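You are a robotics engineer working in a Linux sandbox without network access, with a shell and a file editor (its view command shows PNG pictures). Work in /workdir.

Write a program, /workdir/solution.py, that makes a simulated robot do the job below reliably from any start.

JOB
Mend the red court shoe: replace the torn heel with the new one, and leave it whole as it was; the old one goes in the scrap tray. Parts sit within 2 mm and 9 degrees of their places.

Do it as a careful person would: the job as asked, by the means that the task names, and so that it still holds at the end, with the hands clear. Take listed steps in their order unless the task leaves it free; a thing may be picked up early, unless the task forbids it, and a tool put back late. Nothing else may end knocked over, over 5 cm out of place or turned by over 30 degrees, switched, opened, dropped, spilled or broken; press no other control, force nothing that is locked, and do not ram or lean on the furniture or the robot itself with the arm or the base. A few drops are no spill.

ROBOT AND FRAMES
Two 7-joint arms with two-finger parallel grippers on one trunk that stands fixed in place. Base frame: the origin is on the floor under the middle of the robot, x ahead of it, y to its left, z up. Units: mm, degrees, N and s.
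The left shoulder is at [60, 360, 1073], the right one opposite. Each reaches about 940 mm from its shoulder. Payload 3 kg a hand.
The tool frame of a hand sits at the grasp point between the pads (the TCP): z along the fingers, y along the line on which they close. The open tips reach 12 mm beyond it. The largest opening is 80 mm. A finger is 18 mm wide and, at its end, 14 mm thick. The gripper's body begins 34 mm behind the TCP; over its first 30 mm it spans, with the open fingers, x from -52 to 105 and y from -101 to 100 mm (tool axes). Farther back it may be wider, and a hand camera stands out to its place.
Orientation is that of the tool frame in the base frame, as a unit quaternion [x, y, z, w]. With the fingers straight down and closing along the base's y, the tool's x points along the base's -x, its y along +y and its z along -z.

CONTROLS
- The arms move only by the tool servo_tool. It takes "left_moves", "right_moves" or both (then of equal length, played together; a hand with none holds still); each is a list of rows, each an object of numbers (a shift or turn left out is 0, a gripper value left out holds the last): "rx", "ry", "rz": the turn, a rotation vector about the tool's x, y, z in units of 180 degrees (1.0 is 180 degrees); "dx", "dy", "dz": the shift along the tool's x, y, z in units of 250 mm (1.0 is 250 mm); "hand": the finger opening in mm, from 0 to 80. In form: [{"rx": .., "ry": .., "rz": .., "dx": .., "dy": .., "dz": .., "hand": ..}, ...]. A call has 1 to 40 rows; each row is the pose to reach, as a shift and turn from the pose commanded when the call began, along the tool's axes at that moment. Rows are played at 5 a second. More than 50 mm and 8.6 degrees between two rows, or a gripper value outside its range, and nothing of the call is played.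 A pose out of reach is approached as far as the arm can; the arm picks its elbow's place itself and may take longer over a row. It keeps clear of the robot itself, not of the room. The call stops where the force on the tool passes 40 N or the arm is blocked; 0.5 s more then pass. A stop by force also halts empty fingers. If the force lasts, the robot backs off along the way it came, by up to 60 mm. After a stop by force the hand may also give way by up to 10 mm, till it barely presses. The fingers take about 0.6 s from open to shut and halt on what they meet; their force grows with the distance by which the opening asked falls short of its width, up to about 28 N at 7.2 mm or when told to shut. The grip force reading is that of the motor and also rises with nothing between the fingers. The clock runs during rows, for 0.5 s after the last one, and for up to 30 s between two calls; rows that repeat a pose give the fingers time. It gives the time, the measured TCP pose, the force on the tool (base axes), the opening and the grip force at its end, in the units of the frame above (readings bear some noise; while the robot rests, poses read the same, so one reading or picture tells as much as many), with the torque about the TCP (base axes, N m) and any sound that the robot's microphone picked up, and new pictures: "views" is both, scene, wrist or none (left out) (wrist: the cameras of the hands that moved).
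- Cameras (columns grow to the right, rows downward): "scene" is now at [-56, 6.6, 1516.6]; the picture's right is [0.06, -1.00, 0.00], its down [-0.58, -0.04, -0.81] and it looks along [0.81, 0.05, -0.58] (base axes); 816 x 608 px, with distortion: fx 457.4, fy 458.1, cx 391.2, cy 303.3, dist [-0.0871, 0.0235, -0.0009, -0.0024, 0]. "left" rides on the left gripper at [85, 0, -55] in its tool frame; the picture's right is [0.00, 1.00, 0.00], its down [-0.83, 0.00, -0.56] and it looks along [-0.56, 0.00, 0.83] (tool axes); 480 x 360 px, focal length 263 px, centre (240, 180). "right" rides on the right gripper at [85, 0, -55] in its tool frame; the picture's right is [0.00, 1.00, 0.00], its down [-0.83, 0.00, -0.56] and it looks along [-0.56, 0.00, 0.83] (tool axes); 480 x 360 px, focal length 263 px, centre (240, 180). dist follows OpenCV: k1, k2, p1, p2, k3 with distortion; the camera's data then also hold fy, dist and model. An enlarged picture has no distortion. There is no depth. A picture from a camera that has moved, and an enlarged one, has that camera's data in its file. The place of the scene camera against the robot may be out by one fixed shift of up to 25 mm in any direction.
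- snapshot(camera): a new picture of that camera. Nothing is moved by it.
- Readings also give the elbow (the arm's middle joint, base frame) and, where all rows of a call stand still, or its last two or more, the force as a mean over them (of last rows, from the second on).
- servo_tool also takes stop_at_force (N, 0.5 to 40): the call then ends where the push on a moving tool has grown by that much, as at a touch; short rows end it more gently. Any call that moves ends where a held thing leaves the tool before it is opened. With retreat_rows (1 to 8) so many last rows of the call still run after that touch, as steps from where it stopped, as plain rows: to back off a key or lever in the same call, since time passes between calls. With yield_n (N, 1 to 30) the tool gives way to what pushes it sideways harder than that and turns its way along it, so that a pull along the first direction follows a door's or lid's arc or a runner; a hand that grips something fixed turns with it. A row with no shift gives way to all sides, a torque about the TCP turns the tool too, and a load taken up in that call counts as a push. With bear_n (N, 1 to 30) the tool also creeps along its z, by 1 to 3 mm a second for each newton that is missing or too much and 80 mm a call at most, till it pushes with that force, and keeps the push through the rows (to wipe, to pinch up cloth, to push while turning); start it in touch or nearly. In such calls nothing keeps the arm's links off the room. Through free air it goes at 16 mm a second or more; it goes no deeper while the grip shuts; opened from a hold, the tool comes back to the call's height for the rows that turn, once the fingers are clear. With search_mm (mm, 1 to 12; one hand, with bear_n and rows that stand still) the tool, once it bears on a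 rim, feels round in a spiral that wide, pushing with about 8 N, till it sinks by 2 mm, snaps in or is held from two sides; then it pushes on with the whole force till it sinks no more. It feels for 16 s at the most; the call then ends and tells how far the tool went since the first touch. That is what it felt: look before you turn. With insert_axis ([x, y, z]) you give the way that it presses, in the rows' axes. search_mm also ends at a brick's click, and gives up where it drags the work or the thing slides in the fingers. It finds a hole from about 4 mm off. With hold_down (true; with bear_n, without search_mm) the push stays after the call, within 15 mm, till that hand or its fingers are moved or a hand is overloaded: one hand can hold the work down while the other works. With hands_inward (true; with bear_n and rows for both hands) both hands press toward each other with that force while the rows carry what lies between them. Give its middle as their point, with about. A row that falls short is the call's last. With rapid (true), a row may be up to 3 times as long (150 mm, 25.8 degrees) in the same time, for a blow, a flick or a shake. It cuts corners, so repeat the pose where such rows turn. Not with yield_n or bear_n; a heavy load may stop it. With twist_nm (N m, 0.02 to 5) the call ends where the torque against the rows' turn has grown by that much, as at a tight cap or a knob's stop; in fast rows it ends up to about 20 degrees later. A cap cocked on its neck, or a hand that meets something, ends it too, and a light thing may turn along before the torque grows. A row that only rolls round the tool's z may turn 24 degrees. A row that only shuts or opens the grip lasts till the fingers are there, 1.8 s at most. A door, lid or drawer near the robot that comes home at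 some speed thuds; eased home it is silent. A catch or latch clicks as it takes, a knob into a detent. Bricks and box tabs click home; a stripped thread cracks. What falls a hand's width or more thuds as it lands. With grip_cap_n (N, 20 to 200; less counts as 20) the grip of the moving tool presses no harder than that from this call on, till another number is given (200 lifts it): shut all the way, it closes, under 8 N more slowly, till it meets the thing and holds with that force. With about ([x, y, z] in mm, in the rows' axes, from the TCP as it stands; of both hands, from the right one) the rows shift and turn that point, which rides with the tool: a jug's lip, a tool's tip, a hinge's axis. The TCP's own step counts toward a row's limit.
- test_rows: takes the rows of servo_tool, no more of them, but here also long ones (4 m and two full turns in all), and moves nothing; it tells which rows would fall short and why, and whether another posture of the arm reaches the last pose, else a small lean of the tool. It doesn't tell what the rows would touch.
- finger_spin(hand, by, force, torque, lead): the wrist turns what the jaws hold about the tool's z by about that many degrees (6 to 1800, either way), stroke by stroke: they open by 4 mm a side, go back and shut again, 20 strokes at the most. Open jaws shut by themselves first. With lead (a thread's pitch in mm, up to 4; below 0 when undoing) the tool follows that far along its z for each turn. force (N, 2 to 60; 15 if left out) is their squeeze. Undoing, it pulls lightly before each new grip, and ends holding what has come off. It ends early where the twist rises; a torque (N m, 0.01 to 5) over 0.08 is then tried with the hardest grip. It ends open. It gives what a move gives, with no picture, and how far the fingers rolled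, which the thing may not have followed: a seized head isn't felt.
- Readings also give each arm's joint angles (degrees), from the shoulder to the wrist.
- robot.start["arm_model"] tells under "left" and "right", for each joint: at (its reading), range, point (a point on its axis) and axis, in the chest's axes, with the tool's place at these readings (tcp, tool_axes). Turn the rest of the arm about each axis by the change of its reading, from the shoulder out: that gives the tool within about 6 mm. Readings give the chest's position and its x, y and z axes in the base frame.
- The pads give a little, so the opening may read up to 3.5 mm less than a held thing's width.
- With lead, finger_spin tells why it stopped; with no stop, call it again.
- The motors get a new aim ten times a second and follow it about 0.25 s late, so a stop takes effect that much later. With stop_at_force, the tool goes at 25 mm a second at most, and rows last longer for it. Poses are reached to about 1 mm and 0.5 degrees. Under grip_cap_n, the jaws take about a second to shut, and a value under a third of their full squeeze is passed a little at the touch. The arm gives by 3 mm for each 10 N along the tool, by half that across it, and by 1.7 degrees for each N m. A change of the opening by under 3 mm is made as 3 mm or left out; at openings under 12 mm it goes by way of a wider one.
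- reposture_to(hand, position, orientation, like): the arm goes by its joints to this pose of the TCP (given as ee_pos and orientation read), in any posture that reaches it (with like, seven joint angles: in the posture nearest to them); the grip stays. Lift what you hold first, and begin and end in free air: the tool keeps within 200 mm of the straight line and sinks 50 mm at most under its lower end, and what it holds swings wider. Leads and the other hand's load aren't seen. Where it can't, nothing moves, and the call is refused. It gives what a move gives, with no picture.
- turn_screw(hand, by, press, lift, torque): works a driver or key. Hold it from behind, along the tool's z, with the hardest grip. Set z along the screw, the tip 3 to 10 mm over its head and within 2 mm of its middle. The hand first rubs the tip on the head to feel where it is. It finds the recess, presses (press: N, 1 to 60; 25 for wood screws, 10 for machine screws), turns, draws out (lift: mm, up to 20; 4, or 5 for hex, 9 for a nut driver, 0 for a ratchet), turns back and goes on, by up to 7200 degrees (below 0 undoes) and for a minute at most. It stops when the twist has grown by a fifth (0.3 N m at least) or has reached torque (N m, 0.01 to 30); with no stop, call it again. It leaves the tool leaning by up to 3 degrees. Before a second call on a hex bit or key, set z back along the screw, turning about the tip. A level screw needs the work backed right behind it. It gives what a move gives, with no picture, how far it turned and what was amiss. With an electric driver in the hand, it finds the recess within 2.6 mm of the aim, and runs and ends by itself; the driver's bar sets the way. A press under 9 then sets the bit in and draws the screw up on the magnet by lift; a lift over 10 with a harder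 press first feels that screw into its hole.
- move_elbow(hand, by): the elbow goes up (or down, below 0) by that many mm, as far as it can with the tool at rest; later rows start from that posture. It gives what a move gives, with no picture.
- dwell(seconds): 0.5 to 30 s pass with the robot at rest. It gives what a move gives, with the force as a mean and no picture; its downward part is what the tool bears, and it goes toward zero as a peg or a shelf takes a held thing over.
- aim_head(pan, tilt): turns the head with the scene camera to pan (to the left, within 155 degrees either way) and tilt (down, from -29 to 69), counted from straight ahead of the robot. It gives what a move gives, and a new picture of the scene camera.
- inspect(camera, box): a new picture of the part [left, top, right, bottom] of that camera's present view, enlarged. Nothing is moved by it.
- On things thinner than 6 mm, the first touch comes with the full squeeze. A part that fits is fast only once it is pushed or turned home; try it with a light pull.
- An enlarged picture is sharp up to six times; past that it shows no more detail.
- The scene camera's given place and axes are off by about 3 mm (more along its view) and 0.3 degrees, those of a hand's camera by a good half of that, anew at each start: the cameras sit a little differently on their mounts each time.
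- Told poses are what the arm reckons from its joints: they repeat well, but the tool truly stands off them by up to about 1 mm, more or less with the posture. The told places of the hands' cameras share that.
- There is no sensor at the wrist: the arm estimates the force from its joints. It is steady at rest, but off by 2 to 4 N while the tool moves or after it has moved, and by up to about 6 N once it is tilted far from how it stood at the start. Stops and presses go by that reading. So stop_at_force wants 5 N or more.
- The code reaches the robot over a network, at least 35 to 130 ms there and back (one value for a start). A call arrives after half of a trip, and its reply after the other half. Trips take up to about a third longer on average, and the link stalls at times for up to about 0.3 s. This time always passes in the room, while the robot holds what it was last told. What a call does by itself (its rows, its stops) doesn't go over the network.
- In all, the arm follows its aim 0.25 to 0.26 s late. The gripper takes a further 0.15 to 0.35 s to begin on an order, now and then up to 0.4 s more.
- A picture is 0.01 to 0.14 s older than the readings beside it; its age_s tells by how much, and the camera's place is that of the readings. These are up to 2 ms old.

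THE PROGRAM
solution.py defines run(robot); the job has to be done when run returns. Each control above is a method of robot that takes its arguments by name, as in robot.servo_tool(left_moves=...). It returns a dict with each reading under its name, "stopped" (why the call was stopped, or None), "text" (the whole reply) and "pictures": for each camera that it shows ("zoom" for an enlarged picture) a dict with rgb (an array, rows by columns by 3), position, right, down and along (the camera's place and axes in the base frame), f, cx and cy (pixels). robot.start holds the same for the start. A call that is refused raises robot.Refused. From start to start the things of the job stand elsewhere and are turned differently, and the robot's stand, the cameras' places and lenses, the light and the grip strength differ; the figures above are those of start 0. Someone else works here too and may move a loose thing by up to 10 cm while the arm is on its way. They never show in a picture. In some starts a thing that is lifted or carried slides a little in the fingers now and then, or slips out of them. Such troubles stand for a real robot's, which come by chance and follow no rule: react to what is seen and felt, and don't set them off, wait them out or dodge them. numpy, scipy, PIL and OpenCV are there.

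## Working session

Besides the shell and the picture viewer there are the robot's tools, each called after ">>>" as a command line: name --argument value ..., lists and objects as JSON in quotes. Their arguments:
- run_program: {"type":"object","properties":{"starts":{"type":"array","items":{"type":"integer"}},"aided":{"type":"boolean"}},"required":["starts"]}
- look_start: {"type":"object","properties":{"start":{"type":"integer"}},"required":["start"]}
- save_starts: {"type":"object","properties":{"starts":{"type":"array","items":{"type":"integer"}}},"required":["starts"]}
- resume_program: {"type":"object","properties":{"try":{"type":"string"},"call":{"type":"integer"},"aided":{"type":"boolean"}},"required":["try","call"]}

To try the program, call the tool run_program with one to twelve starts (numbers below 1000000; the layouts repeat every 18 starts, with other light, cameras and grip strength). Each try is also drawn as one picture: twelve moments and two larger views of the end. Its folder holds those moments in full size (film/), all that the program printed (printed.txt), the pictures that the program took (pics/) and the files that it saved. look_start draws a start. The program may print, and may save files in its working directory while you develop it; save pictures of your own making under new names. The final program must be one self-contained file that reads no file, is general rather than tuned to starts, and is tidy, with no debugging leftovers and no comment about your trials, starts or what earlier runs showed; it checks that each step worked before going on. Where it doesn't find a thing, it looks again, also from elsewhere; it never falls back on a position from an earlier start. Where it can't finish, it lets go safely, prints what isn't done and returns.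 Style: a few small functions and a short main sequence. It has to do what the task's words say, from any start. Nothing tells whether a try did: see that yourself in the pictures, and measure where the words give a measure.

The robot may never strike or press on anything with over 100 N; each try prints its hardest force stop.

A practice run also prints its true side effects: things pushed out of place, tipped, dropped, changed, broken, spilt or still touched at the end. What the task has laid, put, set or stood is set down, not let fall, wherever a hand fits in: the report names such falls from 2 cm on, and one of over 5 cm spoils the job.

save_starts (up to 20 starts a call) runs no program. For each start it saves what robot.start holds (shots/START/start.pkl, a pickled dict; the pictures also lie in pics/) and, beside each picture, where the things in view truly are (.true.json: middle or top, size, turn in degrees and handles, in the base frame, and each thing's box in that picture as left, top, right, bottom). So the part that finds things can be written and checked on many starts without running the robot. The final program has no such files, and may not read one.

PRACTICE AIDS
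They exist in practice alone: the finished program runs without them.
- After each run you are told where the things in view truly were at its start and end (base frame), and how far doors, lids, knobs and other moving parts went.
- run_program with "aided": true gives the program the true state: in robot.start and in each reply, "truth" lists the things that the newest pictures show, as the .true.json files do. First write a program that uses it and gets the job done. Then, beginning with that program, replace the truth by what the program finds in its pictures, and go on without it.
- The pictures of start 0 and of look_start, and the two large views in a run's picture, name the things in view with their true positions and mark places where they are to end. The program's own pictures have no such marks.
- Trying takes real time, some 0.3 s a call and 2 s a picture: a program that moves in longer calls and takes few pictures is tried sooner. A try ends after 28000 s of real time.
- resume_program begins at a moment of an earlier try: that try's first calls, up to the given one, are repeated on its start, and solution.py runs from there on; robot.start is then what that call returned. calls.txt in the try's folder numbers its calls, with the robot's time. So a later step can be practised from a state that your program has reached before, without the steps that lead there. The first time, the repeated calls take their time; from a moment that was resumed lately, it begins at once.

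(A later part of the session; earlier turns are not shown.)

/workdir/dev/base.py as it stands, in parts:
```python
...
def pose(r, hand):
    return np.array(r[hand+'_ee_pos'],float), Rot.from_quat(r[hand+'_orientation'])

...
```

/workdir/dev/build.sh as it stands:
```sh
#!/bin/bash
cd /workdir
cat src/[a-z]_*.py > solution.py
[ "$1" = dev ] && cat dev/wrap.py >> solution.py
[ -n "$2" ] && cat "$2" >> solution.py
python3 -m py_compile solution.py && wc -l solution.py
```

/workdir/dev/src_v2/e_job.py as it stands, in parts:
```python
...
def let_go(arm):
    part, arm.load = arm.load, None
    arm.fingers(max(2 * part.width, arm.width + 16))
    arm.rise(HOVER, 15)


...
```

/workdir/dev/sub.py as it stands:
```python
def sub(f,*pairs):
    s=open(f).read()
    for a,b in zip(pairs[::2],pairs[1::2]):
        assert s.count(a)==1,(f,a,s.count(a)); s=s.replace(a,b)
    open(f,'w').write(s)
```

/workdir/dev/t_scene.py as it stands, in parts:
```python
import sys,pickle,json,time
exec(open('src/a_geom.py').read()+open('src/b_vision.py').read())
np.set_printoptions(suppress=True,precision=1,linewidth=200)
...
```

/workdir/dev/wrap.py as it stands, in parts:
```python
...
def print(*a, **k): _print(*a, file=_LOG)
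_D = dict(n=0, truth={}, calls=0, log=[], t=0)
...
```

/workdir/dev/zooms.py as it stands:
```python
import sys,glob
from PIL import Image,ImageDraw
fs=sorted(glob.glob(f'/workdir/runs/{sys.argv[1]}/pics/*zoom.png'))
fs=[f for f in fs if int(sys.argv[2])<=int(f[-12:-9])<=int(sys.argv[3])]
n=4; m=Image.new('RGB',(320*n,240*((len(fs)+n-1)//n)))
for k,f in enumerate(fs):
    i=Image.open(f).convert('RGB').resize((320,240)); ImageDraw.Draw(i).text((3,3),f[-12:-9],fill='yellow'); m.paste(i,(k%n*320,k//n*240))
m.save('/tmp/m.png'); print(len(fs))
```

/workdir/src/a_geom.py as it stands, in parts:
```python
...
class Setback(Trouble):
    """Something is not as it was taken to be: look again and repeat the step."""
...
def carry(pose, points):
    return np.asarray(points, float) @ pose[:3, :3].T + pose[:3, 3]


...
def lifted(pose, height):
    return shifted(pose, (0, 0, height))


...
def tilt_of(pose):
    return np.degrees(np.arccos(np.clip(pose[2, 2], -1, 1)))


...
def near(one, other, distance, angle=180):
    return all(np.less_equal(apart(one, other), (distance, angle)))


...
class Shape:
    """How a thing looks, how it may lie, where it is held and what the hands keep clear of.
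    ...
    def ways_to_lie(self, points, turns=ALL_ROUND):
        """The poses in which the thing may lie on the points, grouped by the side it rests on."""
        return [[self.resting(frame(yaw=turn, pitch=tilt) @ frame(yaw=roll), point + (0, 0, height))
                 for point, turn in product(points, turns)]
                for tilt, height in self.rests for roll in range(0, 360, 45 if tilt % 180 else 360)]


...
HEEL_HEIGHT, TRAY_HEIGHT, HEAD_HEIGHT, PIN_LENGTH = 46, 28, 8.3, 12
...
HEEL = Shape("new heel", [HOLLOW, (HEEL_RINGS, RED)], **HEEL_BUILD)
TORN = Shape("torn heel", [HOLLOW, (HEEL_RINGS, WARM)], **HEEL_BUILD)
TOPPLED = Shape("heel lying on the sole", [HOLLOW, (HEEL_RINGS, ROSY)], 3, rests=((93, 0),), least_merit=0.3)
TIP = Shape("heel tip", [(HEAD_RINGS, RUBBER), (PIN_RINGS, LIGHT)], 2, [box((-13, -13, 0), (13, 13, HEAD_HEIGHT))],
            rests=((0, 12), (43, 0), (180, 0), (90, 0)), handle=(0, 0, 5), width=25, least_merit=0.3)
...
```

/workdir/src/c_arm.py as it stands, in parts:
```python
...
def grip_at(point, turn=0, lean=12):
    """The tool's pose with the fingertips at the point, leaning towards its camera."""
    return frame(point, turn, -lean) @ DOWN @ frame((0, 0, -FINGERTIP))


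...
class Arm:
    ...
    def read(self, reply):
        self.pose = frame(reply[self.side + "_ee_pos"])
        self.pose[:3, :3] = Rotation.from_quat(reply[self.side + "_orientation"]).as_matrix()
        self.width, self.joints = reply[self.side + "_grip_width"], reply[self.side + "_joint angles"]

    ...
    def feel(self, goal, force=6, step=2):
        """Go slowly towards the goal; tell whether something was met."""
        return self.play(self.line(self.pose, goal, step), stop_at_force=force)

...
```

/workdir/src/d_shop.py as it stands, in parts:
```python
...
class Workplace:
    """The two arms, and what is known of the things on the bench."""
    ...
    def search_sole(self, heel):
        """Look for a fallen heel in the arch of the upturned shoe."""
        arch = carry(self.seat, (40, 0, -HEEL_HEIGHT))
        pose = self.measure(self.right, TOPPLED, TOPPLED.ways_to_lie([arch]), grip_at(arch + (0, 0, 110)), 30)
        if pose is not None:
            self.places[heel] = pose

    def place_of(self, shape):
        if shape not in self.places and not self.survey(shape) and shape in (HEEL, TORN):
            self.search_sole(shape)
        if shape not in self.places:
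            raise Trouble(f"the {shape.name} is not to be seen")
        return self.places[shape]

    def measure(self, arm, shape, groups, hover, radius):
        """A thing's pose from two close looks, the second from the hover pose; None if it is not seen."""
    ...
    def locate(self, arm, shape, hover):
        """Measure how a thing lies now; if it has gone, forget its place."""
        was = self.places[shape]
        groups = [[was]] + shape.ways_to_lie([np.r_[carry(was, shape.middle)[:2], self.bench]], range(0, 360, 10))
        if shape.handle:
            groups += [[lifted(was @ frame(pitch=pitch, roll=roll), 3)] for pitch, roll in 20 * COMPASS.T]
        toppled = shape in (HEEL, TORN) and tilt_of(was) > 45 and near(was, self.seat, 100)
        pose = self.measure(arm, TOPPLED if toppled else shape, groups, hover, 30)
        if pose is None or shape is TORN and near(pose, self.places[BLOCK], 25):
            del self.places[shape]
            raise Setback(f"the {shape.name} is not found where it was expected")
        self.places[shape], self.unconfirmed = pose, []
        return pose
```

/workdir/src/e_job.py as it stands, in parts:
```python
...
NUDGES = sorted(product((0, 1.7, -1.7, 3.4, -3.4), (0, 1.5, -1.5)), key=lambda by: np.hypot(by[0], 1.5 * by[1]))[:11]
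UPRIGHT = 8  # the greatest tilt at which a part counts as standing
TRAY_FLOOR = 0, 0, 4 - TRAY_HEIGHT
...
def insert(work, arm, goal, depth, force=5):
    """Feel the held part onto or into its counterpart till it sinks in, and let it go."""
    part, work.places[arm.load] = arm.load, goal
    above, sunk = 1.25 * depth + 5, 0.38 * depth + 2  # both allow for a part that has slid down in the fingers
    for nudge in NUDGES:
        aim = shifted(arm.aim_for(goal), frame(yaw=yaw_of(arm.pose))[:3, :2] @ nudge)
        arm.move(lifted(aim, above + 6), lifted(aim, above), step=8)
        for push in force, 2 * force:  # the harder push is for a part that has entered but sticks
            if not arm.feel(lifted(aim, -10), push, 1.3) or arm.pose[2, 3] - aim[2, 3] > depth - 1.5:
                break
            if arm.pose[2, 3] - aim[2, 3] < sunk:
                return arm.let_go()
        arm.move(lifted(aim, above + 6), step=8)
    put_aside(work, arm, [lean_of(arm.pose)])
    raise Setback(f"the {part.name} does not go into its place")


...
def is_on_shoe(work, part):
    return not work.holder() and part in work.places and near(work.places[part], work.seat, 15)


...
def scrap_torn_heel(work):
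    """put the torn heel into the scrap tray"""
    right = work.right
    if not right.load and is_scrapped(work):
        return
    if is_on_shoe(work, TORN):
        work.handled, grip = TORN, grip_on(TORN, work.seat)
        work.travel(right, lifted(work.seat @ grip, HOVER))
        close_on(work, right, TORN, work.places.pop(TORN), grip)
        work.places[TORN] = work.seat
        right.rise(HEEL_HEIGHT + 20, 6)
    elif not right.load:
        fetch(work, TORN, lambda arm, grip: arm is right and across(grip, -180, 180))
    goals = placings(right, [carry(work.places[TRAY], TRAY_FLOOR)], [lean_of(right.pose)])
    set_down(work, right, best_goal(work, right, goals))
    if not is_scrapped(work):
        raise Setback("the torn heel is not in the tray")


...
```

>>> run_program --starts '[118,119,120,121,122,123,124,125,126,127,128,129]'

```text
start 118: the program ran to its end; ended at 215 s after 106 calls; force stops 0; side effects: none; picture: runs/086_start118/film.png
truly, at the start (base frame, mm): new heel middle [693.0, 215.0, 873.0], turned 75.0 degrees; small heel tip middle [761.0, -77.0, 1006.0], turned 90.0 degrees; torn heel middle [761.0, -76.0, 984.0], turned 90.0 degrees; scrap tray top [724.0, -190.0, 854.0], turned -94.0 degrees; scrap tray middle [724.0, -190.0, 864.0], turned -94.0 degrees; red court shoe middle [762.0, 15.0, 945.0], turned 90.0 degrees; drilled block middle [654.0, -59.0, 862.0], turned -75.0 degrees
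truly, at the end (base frame, mm): new heel middle [762.0, -77.0, 984.0], turned 90.0 degrees; small heel tip middle [761.0, -77.0, 1006.0], turned 90.0 degrees; torn heel middle [722.0, -192.0, 877.0], turned 89.0 degrees; scrap tray top [724.0, -190.0, 854.0], turned -94.0 degrees
truly, parts that move: top stock chest drawer slides from 0 (shut) to 343 (open) mm: 0 at the start, 0 to 0 on the way, 0 at the end; second stock chest drawer slides from 0 (shut) to 343 (open) mm: 0 at the start, 0 to 0 on the way, 0 at the end
The shoe is mended.

start 119: the program ran to its end; ended at 262 s after 126 calls; force stops 0; side effects: none; picture: runs/086_start119/film.png
truly, at the start (base frame, mm): new heel middle [719.0, 189.0, 873.0], turned 87.0 degrees; small heel tip middle [761.0, -77.0, 1006.0], turned 90.0 degrees; torn heel middle [761.0, -76.0, 984.0], turned 90.0 degrees; scrap tray top [722.0, -192.0, 854.0], turned -96.0 degrees; red court shoe middle [762.0, 15.0, 945.0], turned 90.0 degrees
truly, at the end (base frame, mm): new heel middle [762.0, -76.0, 984.0], turned 91.0 degrees; small heel tip middle [762.0, -77.0, 1006.0], turned 89.0 degrees; torn heel middle [721.0, -193.0, 877.0], turned 89.0 degrees; scrap tray top [722.0, -192.0, 854.0], turned -96.0 degrees
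truly, parts that move: top stock chest drawer slides from 0 (shut) to 343 (open) mm: 0 at the start, 0 to 0 on the way, 0 at the end; second stock chest drawer slides from 0 (shut) to 343 (open) mm: 0 at the start, 0 to 0 on the way, 0 at the end
Trying to put the new heel over the post: the new heel is hard to get at.
The shoe is mended.

start 120: the program ran to its end; ended at 252 s after 118 calls; force stops 0; side effects: none; picture: runs/086_start120/film.png
truly, at the start (base frame, mm): new heel middle [710.0, 162.0, 873.0], turned 54.0 degrees; small heel tip middle [761.0, -127.0, 1006.0], turned 90.0 degrees; torn heel middle [761.0, -126.0, 984.0], turned 90.0 degrees; scrap tray top [736.0, -233.0, 854.0], turned -94.0 degrees; red court shoe middle [762.0, -35.0, 945.0], turned 90.0 degrees; drilled block middle [649.0, -98.0, 862.0], turned -83.0 degrees; scrap tray middle [736.0, -233.0, 864.0], turned -94.0 degrees
truly, at the end (base frame, mm): new heel middle [762.0, -126.0, 984.0], turned 90.0 degrees; small heel tip middle [762.0, -127.0, 1006.0], turned 89.0 degrees; torn heel middle [736.0, -234.0, 877.0], turned 44.0 degrees; scrap tray top [736.0, -233.0, 854.0], turned -94.0 degrees
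truly, parts that move: top stock chest drawer slides from 0 (shut) to 343 (open) mm: 0 at the start, 0 to 0 on the way, 0 at the end; second stock chest drawer slides from 0 (shut) to 343 (open) mm: 0 at the start, 0 to 0 on the way, 0 at the end
Trying to put the new heel over the post: the new heel is hard to get at.
The shoe is mended.

start 121: the program ran to its end; ended at 243 s after 116 calls; force stops 0; side effects: none; picture: runs/086_start121/film.png
truly, at the start (base frame, mm): new heel middle [627.0, 203.0, 873.0], turned 150.0 degrees; small heel tip middle [711.0, -77.0, 1006.0], turned 90.0 degrees; torn heel middle [711.0, -76.0, 984.0], turned 90.0 degrees; scrap tray top [675.0, -190.0, 854.0], turned -87.0 degrees; red court shoe middle [712.0, 15.0, 945.0], turned 90.0 degrees; drilled block middle [614.0, 39.0, 862.0], turned -104.0 degrees; scrap tray middle [675.0, -190.0, 864.0], turned -87.0 degrees
truly, at the end (base frame, mm): new heel middle [711.0, -77.0, 984.0], turned 90.0 degrees; small heel tip middle [711.0, -77.0, 1006.0], turned 89.0 degrees; torn heel middle [675.0, -192.0, 877.0], turned 91.0 degrees; scrap tray top [675.0, -190.0, 854.0], turned -87.0 degrees
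truly, parts that move: top stock chest drawer slides from 0 (shut) to 343 (open) mm: 0 at the start, 0 to 0 on the way, 0 at the end; second stock chest drawer slides from 0 (shut) to 343 (open) mm: 0 at the start, 0 to 0 on the way, 0 at the end
Trying to put the new heel over the post: the new heel is hard to get at.
The shoe is mended.

start 122: the program ran to its end; ended at 259 s after 118 calls; force stops 0; side effects: none; picture: runs/086_start122/film.png
truly, at the start (base frame, mm): new heel middle [678.0, 219.0, 873.0], turned -96.0 degrees; small heel tip middle [711.0, -76.0, 1006.0], turned 90.0 degrees; torn heel middle [711.0, -76.0, 984.0], turned 90.0 degrees; scrap tray top [670.0, -181.0, 854.0], turned -87.0 degrees; red court shoe middle [712.0, 15.0, 945.0], turned 90.0 degrees; leaflet middle [870.0, -9.0, 983.0], turned -91.0 degrees; drilled block middle [611.0, -3.0, 862.0], turned -79.0 degrees; scrap tray middle [670.0, -181.0, 864.0], turned -87.0 degrees
truly, at the end (base frame, mm): new heel middle [712.0, -76.0, 984.0], turned 90.0 degrees; small heel tip middle [711.0, -77.0, 1006.0], turned 89.0 degrees; torn heel middle [670.0, -181.0, 877.0], turned 90.0 degrees; scrap tray top [670.0, -181.0, 854.0], turned -87.0 degrees
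truly, parts that move: top stock chest drawer slides from 0 (shut) to 343 (open) mm: 0 at the start, 0 to 0 on the way, 0 at the end; second stock chest drawer slides from 0 (shut) to 343 (open) mm: 0 at the start, 0 to 0 on the way, 0 at the end
Trying to put the new heel over the post: the new heel is hard to get at.
The shoe is mended.

start 123: the program ran to its end; ended at 254 s after 118 calls; force stops 0; side effects: none; picture: runs/086_start123/film.png
truly, at the start (base frame, mm): new heel middle [738.0, 201.0, 873.0], turned -55.0 degrees; small heel tip middle [761.0, -77.0, 1006.0], turned 90.0 degrees; torn heel middle [761.0, -76.0, 984.0], turned 90.0 degrees; scrap tray top [703.0, -177.0, 854.0], turned -94.0 degrees; scrap tray middle [703.0, -177.0, 864.0], turned -94.0 degrees; red court shoe middle [762.0, 15.0, 945.0], turned 90.0 degrees; drilled block middle [644.0, -53.0, 862.0], turned -90.0 degrees
truly, at the end (base frame, mm): new heel middle [762.0, -76.0, 984.0], turned 90.0 degrees; small heel tip middle [762.0, -77.0, 1006.0], turned 89.0 degrees; torn heel middle [704.0, -177.0, 877.0], turned 90.0 degrees; scrap tray top [703.0, -177.0, 854.0], turned -94.0 degrees
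truly, parts that move: top stock chest drawer slides from 0 (shut) to 343 (open) mm: 0 at the start, 0 to 0 on the way, 0 at the end; second stock chest drawer slides from 0 (shut) to 343 (open) mm: 0 at the start, 0 to 0 on the way, 0 at the end
Trying to put the new heel over the post: the new heel is hard to get at.
The shoe is mended.

start 124: the program ran to its end; ended at 260 s after 124 calls; force stops 0; side effects: none; picture: runs/086_start124/film.png
truly, at the start (base frame, mm): new heel middle [671.0, 118.0, 873.0], turned 171.0 degrees; small heel tip middle [761.0, -26.0, 1006.0], turned 90.0 degrees; torn heel middle [761.0, -26.0, 984.0], turned 90.0 degrees; scrap tray top [715.0, -127.0, 854.0], turned -91.0 degrees; scrap tray middle [715.0, -127.0, 864.0], turned -91.0 degrees; red court shoe middle [762.0, 65.0, 945.0], turned 90.0 degrees; drilled block middle [658.0, -20.0, 862.0], turned -109.0 degrees
truly, at the end (base frame, mm): new heel middle [762.0, -26.0, 984.0], turned 90.0 degrees; small heel tip middle [761.0, -27.0, 1006.0], turned 90.0 degrees; torn heel middle [715.0, -128.0, 877.0], turned 90.0 degrees; scrap tray top [715.0, -127.0, 854.0], turned -91.0 degrees
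truly, parts that move: top stock chest drawer slides from 0 (shut) to 343 (open) mm: 0 at the start, 0 to 0 on the way, 0 at the end; second stock chest drawer slides from 0 (shut) to 343 (open) mm: 0 at the start, 0 to 0 on the way, 0 at the end
Trying to put the new heel over the post: the new heel is hard to get at.
The shoe is mended.

start 125: the program ran to its end; ended at 271 s after 142 calls; force stops 0; side effects: re shoe was pushed out of place; picture: runs/086_start125/film.png
truly, at the start (base frame, mm): new heel middle [767.0, 153.0, 873.0], turned -15.0 degrees; small heel tip middle [761.0, -127.0, 1006.0], turned 90.0 degrees; torn heel middle [761.0, -126.0, 984.0], turned 90.0 degrees; scrap tray top [710.0, -236.0, 854.0], turned -84.0 degrees; red court shoe middle [762.0, -35.0, 945.0], turned 90.0 degrees; drilled block middle [657.0, -108.0, 862.0], turned -78.0 degrees; scrap tray middle [710.0, -236.0, 864.0], turned -84.0 degrees
truly, at the end (base frame, mm): new heel middle [735.0, -165.0, 970.0], turned 83.0 degrees; small heel tip middle [637.0, 4.0, 857.0], turned 28.0 degrees; torn heel middle [711.0, -237.0, 877.0], turned 90.0 degrees; scrap tray top [710.0, -236.0, 854.0], turned -84.0 degrees
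truly, parts that move: top stock chest drawer slides from 0 (shut) to 343 (open) mm: 0 at the start, 0 to 0 on the way, 0 at the end; second stock chest drawer slides from 0 (shut) to 343 (open) mm: 0 at the start, 0 to 0 on the way, 0 at the end
Trying to put the new heel over the post: the new heel is hard to get at.
Trying to click the tip into the new heel: the right arm did not reach its goal.
Trying to click the tip into the new heel: the post is not to be seen.
Trying to click the tip into the new heel: the post is not to be seen.
Trying to click the tip into the new heel: the post is not to be seen.
Trying to click the tip into the new heel: the post is not to be seen.
Trying to click the tip into the new heel: the post is not to be seen.
Trying to click the tip into the new heel: the post is not to be seen.
Trying to click the tip into the new heel: the post is not to be seen.
Trying to click the tip into the new heel: the post is not to be seen.
Not done: click the tip into the new heel.

start 126: the program ran to its end; ended at 217 s after 104 calls; force stops 0; side effects: none; picture: runs/086_start126/film.png
truly, at the start (base frame, mm): new heel middle [657.0, 95.0, 873.0], turned -39.0 degrees; small heel tip middle [761.0, -127.0, 1006.0], turned 90.0 degrees; torn heel middle [761.0, -126.0, 984.0], turned 90.0 degrees; scrap tray top [700.0, -228.0, 854.0], turned -93.0 degrees; red court shoe middle [762.0, -35.0, 945.0], turned 90.0 degrees; scrap tray middle [700.0, -228.0, 864.0], turned -93.0 degrees; drilled block middle [663.0, -54.0, 862.0], turned -57.0 degrees
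truly, at the end (base frame, mm): new heel middle [762.0, -126.0, 984.0], turned 90.0 degrees; small heel tip middle [762.0, -127.0, 1006.0], turned 89.0 degrees; torn heel middle [700.0, -229.0, 877.0], turned 90.0 degrees; scrap tray top [700.0, -228.0, 854.0], turned -93.0 degrees
truly, parts that move: top stock chest drawer slides from 0 (shut) to 343 (open) mm: 0 at the start, 0 to 0 on the way, 0 at the end; second stock chest drawer slides from 0 (shut) to 343 (open) mm: 0 at the start, 0 to 0 on the way, 0 at the end
The shoe is mended.

start 127: the program ran to its end; ended at 255 s after 118 calls; force stops 0; side effects: none; picture: runs/086_start127/film.png
truly, at the start (base frame, mm): new heel middle [719.0, 233.0, 873.0], turned -90.0 degrees; small heel tip middle [761.0, -27.0, 1006.0], turned 90.0 degrees; torn heel middle [761.0, -26.0, 984.0], turned 90.0 degrees; scrap tray top [731.0, -136.0, 854.0], turned -87.0 degrees; scrap tray middle [731.0, -136.0, 864.0], turned -87.0 degrees; red court shoe middle [762.0, 65.0, 945.0], turned 90.0 degrees
truly, at the end (base frame, mm): new heel middle [762.0, -27.0, 984.0], turned 91.0 degrees; small heel tip middle [762.0, -27.0, 1006.0], turned 90.0 degrees; torn heel middle [731.0, -137.0, 877.0], turned 89.0 degrees; scrap tray top [731.0, -136.0, 854.0], turned -87.0 degrees
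truly, parts that move: top stock chest drawer slides from 0 (shut) to 343 (open) mm: 0 at the start, 0 to 0 on the way, 0 at the end; second stock chest drawer slides from 0 (shut) to 343 (open) mm: 0 at the start, 0 to 0 on the way, 0 at the end
Trying to put the new heel over the post: the new heel is hard to get at.
The shoe is mended.

start 128: the program ran to its end; ended at 243 s after 117 calls; force stops 0; side effects: none; picture: runs/086_start128/film.png
truly, at the start (base frame, mm): new heel middle [614.0, 83.0, 873.0], turned 123.0 degrees; small heel tip middle [711.0, -77.0, 1006.0], turned 90.0 degrees; torn heel middle [711.0, -76.0, 984.0], turned 90.0 degrees; scrap tray top [665.0, -190.0, 854.0], turned -91.0 degrees; red court shoe middle [712.0, 15.0, 945.0], turned 90.0 degrees; scrap tray middle [665.0, -190.0, 864.0], turned -91.0 degrees; drilled block middle [620.0, -58.0, 862.0], turned -76.0 degrees; leaflet middle [880.0, 47.0, 983.0], turned -88.0 degrees
truly, at the end (base frame, mm): new heel middle [711.0, -77.0, 984.0], turned 90.0 degrees; small heel tip middle [711.0, -77.0, 1006.0], turned 90.0 degrees; torn heel middle [666.0, -191.0, 877.0], turned 89.0 degrees; scrap tray top [665.0, -190.0, 854.0], turned -91.0 degrees
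truly, parts that move: top stock chest drawer slides from 0 (shut) to 343 (open) mm: 0 at the start, 0 to 0 on the way, 0 at the end; second stock chest drawer slides from 0 (shut) to 343 (open) mm: 0 at the start, 0 to 0 on the way, 0 at the end
Trying to put the new heel over the post: the new heel is hard to get at.
The shoe is mended.

start 129: the program ran to its end; ended at 249 s after 121 calls; force stops 0; side effects: none; picture: runs/086_start129/film.png
truly, at the start (base frame, mm): new heel middle [606.0, 148.0, 873.0], turned -50.0 degrees; small heel tip middle [711.0, -27.0, 1006.0], turned 90.0 degrees; torn heel middle [711.0, -26.0, 984.0], turned 90.0 degrees; scrap tray top [679.0, -135.0, 854.0], turned -89.0 degrees; red court shoe middle [712.0, 65.0, 945.0], turned 90.0 degrees; scrap tray middle [679.0, -135.0, 864.0], turned -89.0 degrees; drilled block middle [607.0, 59.0, 862.0], turned -66.0 degrees; leaflet middle [873.0, 107.0, 983.0], turned -90.0 degrees
truly, at the end (base frame, mm): new heel middle [712.0, -26.0, 984.0], turned 89.0 degrees; small heel tip middle [711.0, -27.0, 1006.0], turned 89.0 degrees; torn heel middle [679.0, -135.0, 877.0], turned 90.0 degrees; scrap tray top [679.0, -135.0, 854.0], turned -89.0 degrees
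truly, parts that move: top stock chest drawer slides from 0 (shut) to 343 (open) mm: 0 at the start, 0 to 0 on the way, 0 at the end; second stock chest drawer slides from 0 (shut) to 343 (open) mm: 0 at the start, 0 to 0 on the way, 0 at the end
Trying to park the tip in the drilled block: the heel tip slipped out of the right hand.
The shoe is mended.
```

View /workdir/runs/086_start125/film.png

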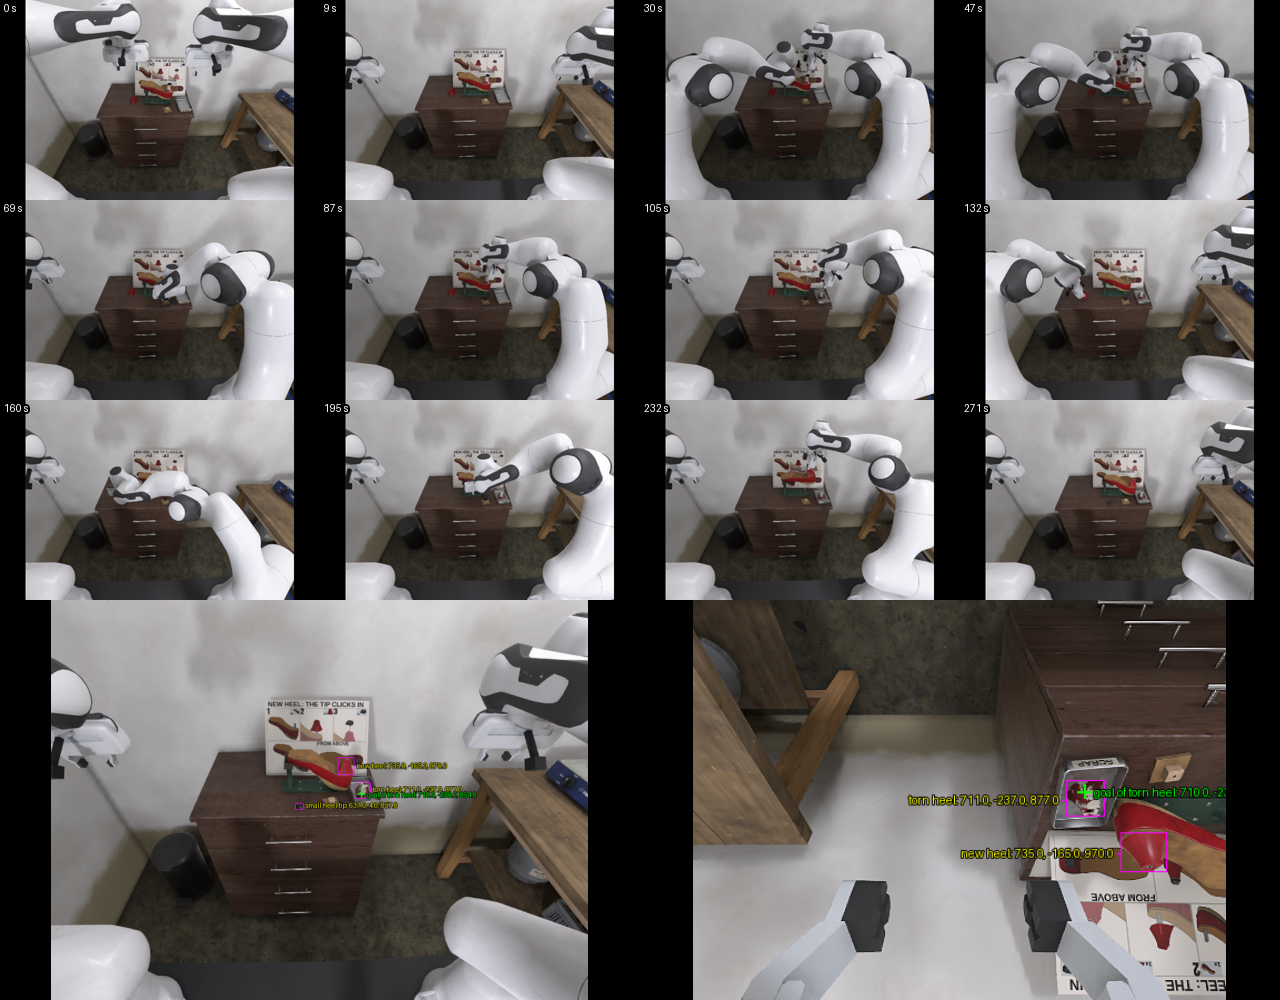

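```bash
cd /workdir; sed -n '84,118p' runs/086_start125/calls.txt | awk '{printf "%s:%s:%s ", $1,$2,$4}'; echo; cat dev/probe.py; ls runs/086_start125/pics | grep zoom.png | tr '\n' ' '
```

```text
84:183.7:servo_tool 85:185.2:servo_tool 86:186.9:servo_tool 87:186.9:inspect 88:188.5:servo_tool 89:188.6:inspect 90:195.0:servo_tool 91:195.0:inspect 92:196.6:servo_tool 93:196.7:inspect 94:200.8:servo_tool 95:205.2:servo_tool 96:207.1:servo_tool 97:209.7:servo_tool 98:213.1:servo_tool 99:213.2:inspect 100:214.7:servo_tool 101:214.8:inspect 102:216.8:servo_tool 103:219.9:servo_tool 104:223.6:servo_tool 105:225.2:servo_tool 106:227.2:servo_tool 107:227.2:inspect 108:228.8:servo_tool 109:228.9:inspect 110:230.5:servo_tool 111:230.6:inspect 112:232.2:servo_tool 113:232.2:inspect 114:234.0:servo_tool 115:234.1:inspect 116:235.7:servo_tool 117:235.7:inspect 118:237.3:servo_tool 
import numpy as np
from scipy.spatial.transform import Rotation
def run(robot):
    s = robot.start
    for side in ("right",):
        R = Rotation.from_quat(s[side + "_orientation"])
        print(side, s[side + "_ee_pos"], np.round((R * Rotation.from_euler("y", 180, degrees=True)).as_euler("ZYX", degrees=True), 1), "F", s[side + "_contact_force"], "w", s[side + "_grip_width"], s["stopped"])
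    r = robot.snapshot(camera="right")
    robot.inspect(camera="right", box=[150, 200, 330, 335])
    for o in r["truth"]:
        if "tip" in o["name"] or "new" in o["name"] or "block" in o["name"]:
            print(o["name"], o.get("centre"), o.get("yaw"), o.get("tilt"), o.get("foot_top_z"), "in hand", np.round(R.inv().apply(np.subtract(o["centre"], s["right_ee_pos"])), 1))
002_zoom.png 005_zoom.png 007_zoom.png 009_zoom.png 012_zoom.png 014_zoom.png 016_zoom.png 019_zoom.png 036_zoom.png 039_zoom.png 048_zoom.png 050_zoom.png 051_zoom.png 066_zoom.png 068_zoom.png 069_zoom.png 074_zoom.png 076_zoom.png 091_zoom.png 093_zoom.png 101_zoom.png 103_zoom.png 111_zoom.png 113_zoom.png 116_zoom.png 118_zoom.png 125_zoom.png 127_zoom.png 134_zoom.png 136_zoom.png 138_zoom.png 141_zoom.png 143_zoom.png 145_zoom.png 147_zoom.png 149_zoom.png 151_zoom.png 153_zoom.png 155_zoom.png 158_zoom.png 160_zoom.png 162_zoom.png 164_zoom.png 166_zoom.png 
```

```bash
cd /workdir; rm -rf dev/src_v8; cp -r src dev/src_v8; cp solution.py dev/fallback_v4.py; python3 dev/zooms.py 086_start125 116 143; cp dev/probe.py solution.py; sed -i 's/"block" in o/"shoe" in o/; s/print(side, s\[/print(side, s["right_joint angles"], s[/' solution.py
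```

```text
9
```

View /tmp/m.png

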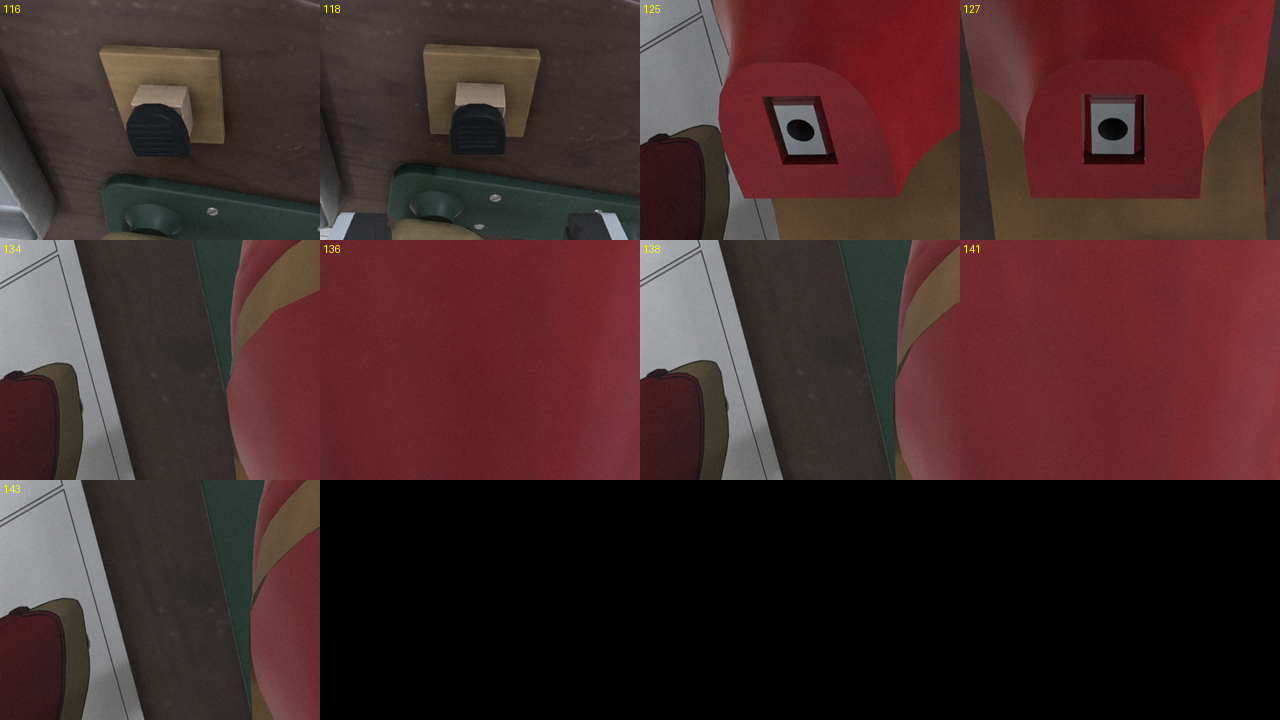

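>>> resume_program --try "086_start125" --call 103 --aided true

```text
start 125: the program ran to its end; ended at 220 s after 2 calls; force stops 0; side effects: re tip is still touched; picture: runs/087_start125/film.png
truly, at the start (base frame, mm): new heel middle [767.0, 153.0, 873.0], turned -15.0 degrees; small heel tip middle [761.0, -127.0, 1006.0], turned 90.0 degrees; torn heel middle [761.0, -126.0, 984.0], turned 90.0 degrees; scrap tray top [710.0, -236.0, 854.0], turned -84.0 degrees; red court shoe middle [762.0, -35.0, 945.0], turned 90.0 degrees; drilled block middle [657.0, -108.0, 862.0], turned -78.0 degrees; scrap tray middle [710.0, -236.0, 864.0], turned -84.0 degrees
truly, at the end (base frame, mm): new heel middle [762.0, -126.0, 984.0], turned 90.0 degrees; small heel tip middle [762.0, -127.0, 1015.0], turned 90.0 degrees; torn heel middle [711.0, -236.0, 877.0], turned 90.0 degrees; scrap tray top [710.0, -236.0, 854.0], turned -84.0 degrees; red court shoe middle [762.0, -36.0, 945.0], turned 90.0 degrees; leaflet middle [930.0, -67.0, 983.0], turned -92.0 degrees; drilled block middle [658.0, -110.0, 862.0], turned -78.0 degrees; scrap tray middle [710.0, -236.0, 864.0], turned -84.0 degrees; top stock chest drawer middle [755.0, 50.0, 723.0], slid to 0.0 (shut 0.0, open 343.0)
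truly, parts that move: top stock chest drawer slides from 0 (shut) to 343 (open) mm: 0 at the start, 0 to 0 on the way, 0 at the end; second stock chest drawer slides from 0 (shut) to 343 (open) mm: 0 at the start, 0 to 0 on the way, 0 at the end
right [-17.4, 45.5, 49.5, 74.2, -23.1, 69.0, -61.4] [762.0, -128.2, 1031.2] [ 89.8 -12.3  -0.1] F [-2.7, -0.5, 2.5] w 24.8 stopped in row 13 (right hand): the force on the tool changed by as much as was asked; the commanded pose now lies on the row's line, as far along as the tool got
new heel [762.0, -126.0, 984.0] 90.0 0 [961.0, 1008.0] in hand [ 7.9  0.1 46.6]
small heel tip [762.0, -127.0, 1015.0] 90.0 1 [1004.0, 1025.0] in hand [ 2.3  0.  16.1]
red court shoe [762.0, -36.0, 945.0] 90.0 0 [874.0, 1016.0] in hand [-71.8   0.4 103.8]
```

>>> resume_program --try "086_start125" --call 104 --aided true

```text
start 125: the program ran to its end; ended at 224 s after 2 calls; force stops 0; side effects: re tip is still touched; picture: runs/088_start125/film.png
truly, at the start (base frame, mm): new heel middle [767.0, 153.0, 873.0], turned -15.0 degrees; small heel tip middle [761.0, -127.0, 1006.0], turned 90.0 degrees; torn heel middle [761.0, -126.0, 984.0], turned 90.0 degrees; scrap tray top [710.0, -236.0, 854.0], turned -84.0 degrees; red court shoe middle [762.0, -35.0, 945.0], turned 90.0 degrees; drilled block middle [657.0, -108.0, 862.0], turned -78.0 degrees; scrap tray middle [710.0, -236.0, 864.0], turned -84.0 degrees
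truly, at the end (base frame, mm): new heel middle [762.0, -127.0, 984.0], turned 90.0 degrees; small heel tip middle [762.0, -128.0, 1006.0], turned 90.0 degrees; torn heel middle [711.0, -236.0, 877.0], turned 90.0 degrees; scrap tray top [710.0, -236.0, 854.0], turned -84.0 degrees; red court shoe middle [762.0, -36.0, 945.0], turned 90.0 degrees; leaflet middle [930.0, -67.0, 983.0], turned -92.0 degrees; drilled block middle [658.0, -110.0, 862.0], turned -78.0 degrees; scrap tray middle [710.0, -236.0, 864.0], turned -84.0 degrees; top stock chest drawer middle [755.0, 50.0, 723.0], slid to 0.0 (shut 0.0, open 343.0)
truly, parts that move: top stock chest drawer slides from 0 (shut) to 343 (open) mm: 0 at the start, 0 to 0 on the way, 0 at the end
right [-17.6, 45.6, 49.2, 75.5, -23.3, 67.3, -61.5] [761.9, -128.5, 1022.1] [ 90.1 -12.3  -0.5] F [-4.6, 2.2, 17.1] w 24.8 None
new heel [762.0, -127.0, 984.0] 90.0 1 [961.0, 1008.0] in hand [ 6.7  0.2 37.5]
small heel tip [762.0, -128.0, 1006.0] 90.0 1 [995.0, 1016.0] in hand [ 3.   0.  15.8]
red court shoe [762.0, -36.0, 945.0] 90.0 1 [874.0, 1017.0] in hand [-73.9   0.6  95.1]
```

```bash
cd /workdir; python3 - <<'EOF'
exec(open('dev/sub.py').read())
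sub('src/e_job.py','''            if not arm.feel(lifted(aim, -10), push, 1.3) or arm.pose[2, 3] - aim[2, 3] > depth - 1.5:
                break
            if arm.pose[2, 3] - aim[2, 3] < sunk:
                return arm.let_go()
''','''            arm.feel(lifted(aim, -6 - push * GIVE), push, 1.3)
            height = arm.pose[2, 3] - aim[2, 3]
            if not -8 < height < depth - 1.5:
                break
            if height < sunk:
                return arm.let_go()
''','''UPRIGHT = 8 ''','''GIVE = 1  # mm by which arm and fingers yield at most for each newton
UPRIGHT = 8 ''')
EOF
grep -h -A3 "== insert" runs/0[67]*/log.txt | grep " g[58] " | awk '{for(i=1;i<=NF;i++) if($i ~ /^g[58]$/){g=$i}; s=$0; sub(/^[^[]*\[/,"",s); sub(/\].*/,"",s); split(s,a," "); print g, int(a[3]+.5), ($0 ~ /stopped in row/)}' | sort | uniq -c | tr '\n' ';'
cat > /tmp/x.py <<'EOF'

def _custom(robot):
    work = Workplace(robot); arm = work.right; aim = lifted(arm.pose, -9); arm.load = TIP
    print(arm.feel(lifted(aim, -6 - 16 * GIVE), 16, 1.3), arm.pose[2, 3] - aim[2, 3]); arm.let_go()
EOF
dev/build.sh dev /tmp/x.py
```

```text
      3 g5 1000 1;      1 g5 1001 1;      2 g5 1016 0;      3 g5 1017 0;      3 g5 888 1;      6 g5 889 1;      4 g5 890 1;      1 g5 999 1;      1 g8 1027 1;      2 g8 1028 1;      1 g8 1029 1;1115 solution.py
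```

>>> resume_program --try "086_start125" --call 103 --aided true

```text
start 125: the program ran to its end; ended at 227 s after 6 calls; force stops 0; side effects: none; picture: runs/089_start125/film.png
truly, at the start (base frame, mm): new heel middle [767.0, 153.0, 873.0], turned -15.0 degrees; small heel tip middle [761.0, -127.0, 1006.0], turned 90.0 degrees; torn heel middle [761.0, -126.0, 984.0], turned 90.0 degrees; scrap tray top [710.0, -236.0, 854.0], turned -84.0 degrees; red court shoe middle [762.0, -35.0, 945.0], turned 90.0 degrees; drilled block middle [657.0, -108.0, 862.0], turned -78.0 degrees; scrap tray middle [710.0, -236.0, 864.0], turned -84.0 degrees
truly, at the end (base frame, mm): new heel middle [762.0, -126.0, 984.0], turned 90.0 degrees; small heel tip middle [762.0, -127.0, 1006.0], turned 89.0 degrees; torn heel middle [711.0, -236.0, 877.0], turned 90.0 degrees; scrap tray top [710.0, -236.0, 854.0], turned -84.0 degrees; red court shoe middle [762.0, -35.0, 945.0], turned 90.0 degrees; leaflet middle [930.0, -67.0, 983.0], turned -92.0 degrees; drilled block middle [658.0, -110.0, 862.0], turned -78.0 degrees; scrap tray middle [710.0, -236.0, 864.0], turned -84.0 degrees; top stock chest drawer middle [755.0, 50.0, 723.0], slid to 0.0 (shut 0.0, open 343.0)
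truly, parts that move: top stock chest drawer slides from 0 (shut) to 343 (open) mm: 0 at the start, 0 to 0 on the way, 0 at the end
```

```bash
cd /workdir; cut -c1-200 runs/089_start125/log.txt
```

```text
   #1 t224 r n25 g16 [ 762.1 -127.7 1022.1] F [0.4 0.6 1.3] w 24.8 stopped in row 17 (right hand): the force on the tool changed by as mu ['heard: snap']
   #1 t224 HELD heel tip [ 2.7  0.2 15.9  1.  -0.9] hand z 1022
True -0.10000000000002274
   #2 t226 r n5 g [ 761.9 -128.7 1022.1] F [-0.7 -2.3  1.7] w 49.8  
calls 3 time 227.4
```

```bash
cd /workdir; python3 - <<'EOF'
exec(open('dev/sub.py').read())
sub('src/d_shop.py','''        """Look for a fallen heel in the arch of the upturned shoe."""
        arch = carry(self.seat, (40, 0, -HEEL_HEIGHT))
        pose = self.measure(self.right, TOPPLED, TOPPLED.ways_to_lie([arch]), grip_at(arch + (0, 0, 110)), 30)
''','''        """Look for a heel on the upturned shoe: fallen into the arch, or over the post."""
        arch = carry(self.seat, (40, 0, -HEEL_HEIGHT))
        groups = ON_SOLE.ways_to_lie([arch]) + [[self.seat]]
        pose = self.measure(self.right, ON_SOLE, groups, grip_at(arch + (0, 0, 110)), 30)
''','''        toppled = shape in (HEEL, TORN) and tilt_of(was) > 45 and near(was, self.seat, 100)
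        pose = self.measure(arm, TOPPLED if toppled else shape''','''        toppled = shape in (HEEL, TORN) and tilt_of(was) > 45 and near(was, self.seat, 100)
        pose = self.measure(arm, ON_SOLE if toppled else shape''')
sub('src/a_geom.py','TOPPLED = Shape("heel lying on the sole"','ON_SOLE = Shape("heel on the sole"')
sub('src/e_job.py','''    if is_on_shoe(work, TORN):
        work.handled''','''    if not right.load and near(work.place_of(TORN), work.seat, 15):
        work.handled''')
EOF
sed -i 's/heel lying on the sole/heel on the sole/' dev/tornl.py
cat > /tmp/x.py <<'EOF'

_co = close_on
def close_on(work, arm, part, pose, grip):
    if part is TORN and "miss" not in _D:
        _D["miss"] = 1; print("DROP"); raise Setback("forced miss of the torn heel")
    return _co(work, arm, part, pose, grip)
_sc = scrap_torn_heel
def scrap_torn_heel(work):
    _sc(work); work.search_sole(TORN); raise SystemExit
EOF
dev/build.sh dev /tmp/x.py
```

```text
1121 solution.py
```

>>> run_program --starts '[3,8,16]' --aided true

```text
start 3: the program ran to its end; ended at 174 s after 86 calls; force stops 0; side effects: none; picture: runs/090_start3/film.png
truly, at the start (base frame, mm): new heel middle [606.0, 148.0, 873.0], turned -50.0 degrees; small heel tip middle [711.0, -27.0, 1006.0], turned 90.0 degrees; torn heel middle [711.0, -26.0, 984.0], turned 90.0 degrees; scrap tray top [679.0, -135.0, 854.0], turned -89.0 degrees; scrap tray middle [679.0, -135.0, 864.0], turned -89.0 degrees; red court shoe middle [712.0, 65.0, 945.0], turned 90.0 degrees; drilled block middle [607.0, 59.0, 862.0], turned -66.0 degrees
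truly, at the end (base frame, mm): new heel middle [606.0, 148.0, 873.0], turned -50.0 degrees; small heel tip middle [607.0, 59.0, 872.0], turned 15.0 degrees; torn heel middle [678.0, -135.0, 877.0], turned 89.0 degrees; scrap tray top [679.0, -135.0, 854.0], turned -89.0 degrees; red court shoe middle [712.0, 65.0, 945.0], turned 90.0 degrees; leaflet middle [873.0, 107.0, 983.0], turned -90.0 degrees; drilled block middle [607.0, 59.0, 862.0], turned -66.0 degrees; scrap tray middle [679.0, -135.0, 864.0], turned -89.0 degrees; top stock chest drawer middle [705.0, 150.0, 723.0], slid to 0.0 (shut 0.0, open 343.0)
truly, parts that move: top stock chest drawer slides from 0 (shut) to 343 (open) mm: 0 at the start, 0 to 0 on the way, 0 at the end; second stock chest drawer slides from 0 (shut) to 343 (open) mm: 0 at the start, 0 to 0 on the way, 0 at the end

start 8: the program ran to its end; ended at 174 s after 86 calls; force stops 0; side effects: none; picture: runs/090_start8/film.png
truly, at the start (base frame, mm): new heel middle [608.0, 148.0, 873.0], turned 38.0 degrees; small heel tip middle [711.0, -77.0, 1006.0], turned 90.0 degrees; torn heel middle [711.0, -76.0, 984.0], turned 90.0 degrees; scrap tray top [655.0, -185.0, 854.0], turned -95.0 degrees; scrap tray middle [655.0, -185.0, 864.0], turned -95.0 degrees; red court shoe middle [712.0, 15.0, 945.0], turned 90.0 degrees; drilled block middle [617.0, 19.0, 862.0], turned -116.0 degrees
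truly, at the end (base frame, mm): new heel middle [608.0, 148.0, 873.0], turned 38.0 degrees; small heel tip middle [617.0, 19.0, 872.0], turned 15.0 degrees; torn heel middle [654.0, -184.0, 877.0], turned 89.0 degrees; scrap tray top [655.0, -185.0, 854.0], turned -95.0 degrees; red court shoe middle [712.0, 14.0, 945.0], turned 90.0 degrees; leaflet middle [879.0, -12.0, 983.0], turned -93.0 degrees; drilled block middle [617.0, 19.0, 862.0], turned -116.0 degrees; scrap tray middle [655.0, -185.0, 864.0], turned -95.0 degrees; top stock chest drawer middle [705.0, 100.0, 723.0], slid to 0.0 (shut 0.0, open 343.0)
truly, parts that move: top stock chest drawer slides from 0 (shut) to 343 (open) mm: 0 at the start, 0 to 0 on the way, 0 at the end; second stock chest drawer slides from 0 (shut) to 343 (open) mm: 0 at the start, 0 to 0 on the way, 0 at the end

start 16: the program ran to its end; ended at 194 s after 99 calls; force stops 0; side effects: none; picture: runs/090_start16/film.png
truly, at the start (base frame, mm): new heel middle [671.0, 118.0, 873.0], turned 171.0 degrees; small heel tip middle [761.0, -27.0, 1006.0], turned 90.0 degrees; torn heel middle [761.0, -26.0, 984.0], turned 90.0 degrees; scrap tray top [715.0, -127.0, 854.0], turned -91.0 degrees
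truly, at the end (base frame, mm): new heel middle [671.0, 118.0, 873.0], turned 171.0 degrees; small heel tip middle [657.0, -20.0, 872.0], turned 30.0 degrees; torn heel middle [715.0, -133.0, 877.0], turned 90.0 degrees; scrap tray top [715.0, -127.0, 854.0], turned -91.0 degrees; red court shoe middle [762.0, 65.0, 945.0], turned 90.0 degrees; leaflet middle [936.0, 76.0, 983.0], turned -94.0 degrees; drilled block middle [657.0, -20.0, 862.0], turned -109.0 degrees; scrap tray middle [715.0, -127.0, 864.0], turned -91.0 degrees; top stock chest drawer middle [755.0, 150.0, 723.0], slid to 0.0 (shut 0.0, open 343.0)
truly, parts that move: top stock chest drawer slides from 0 (shut) to 343 (open) mm: 0 at the start, 0 to 0 on the way, 0 at the end; second stock chest drawer slides from 0 (shut) to 343 (open) mm: 0 at the start, 0 to 0 on the way, 0 at the end
```

```bash
cd /workdir; python3 dev/tornl.py 090_start{3,8,16} | cut -c1-700
```

```text
090_start3 !| R0 S.21x S.17x S.11x S.14x S.13x S.17x S.10x S.12x L.33[t0/None e0] 
  GRASP right turn 0 lean 12 world 91 12 room 8 PUT[ 678.3 -136.4 898.8] ypr [90.1 -0. 0.1] R1133 L.06[t111/None e0]
090_start8 !| R0 S.10x S.08x S.04x S.07x S.10x S.11x S.15x S.14x L.49[t0/None e0] 
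  GRASP right turn 0 lean 12 world 91 12 room 9 PUT[ 653.3 -185.6 898.8] ypr [90. -0.2 -0.2] R1071 L.05[t102/None e0]
090_start16 !| R0 S.17x S.13x S.12x S.12x S.18x S.22x(814,-158) S.12x S.12x L.43[t0/None e0] 
  GRASP right turn 0 lean 12 world 91 12 room 8 !slipped out o| R0 
  GRASP right turn 0 lean 12 world 90 12 room 9 PUT[ 714.9 -133.1 900.1] ypr [89.8 0.2 -0.2] R1081 L.05[t80/None e0]
```

```bash
cd /workdir; dev/build.sh; rm -rf dev/src_v9; cp -r src dev/src_v9; awk 'length>120' solution.py; grep -n "TOPPLED" solution.py
```

```text
1008 solution.py
```

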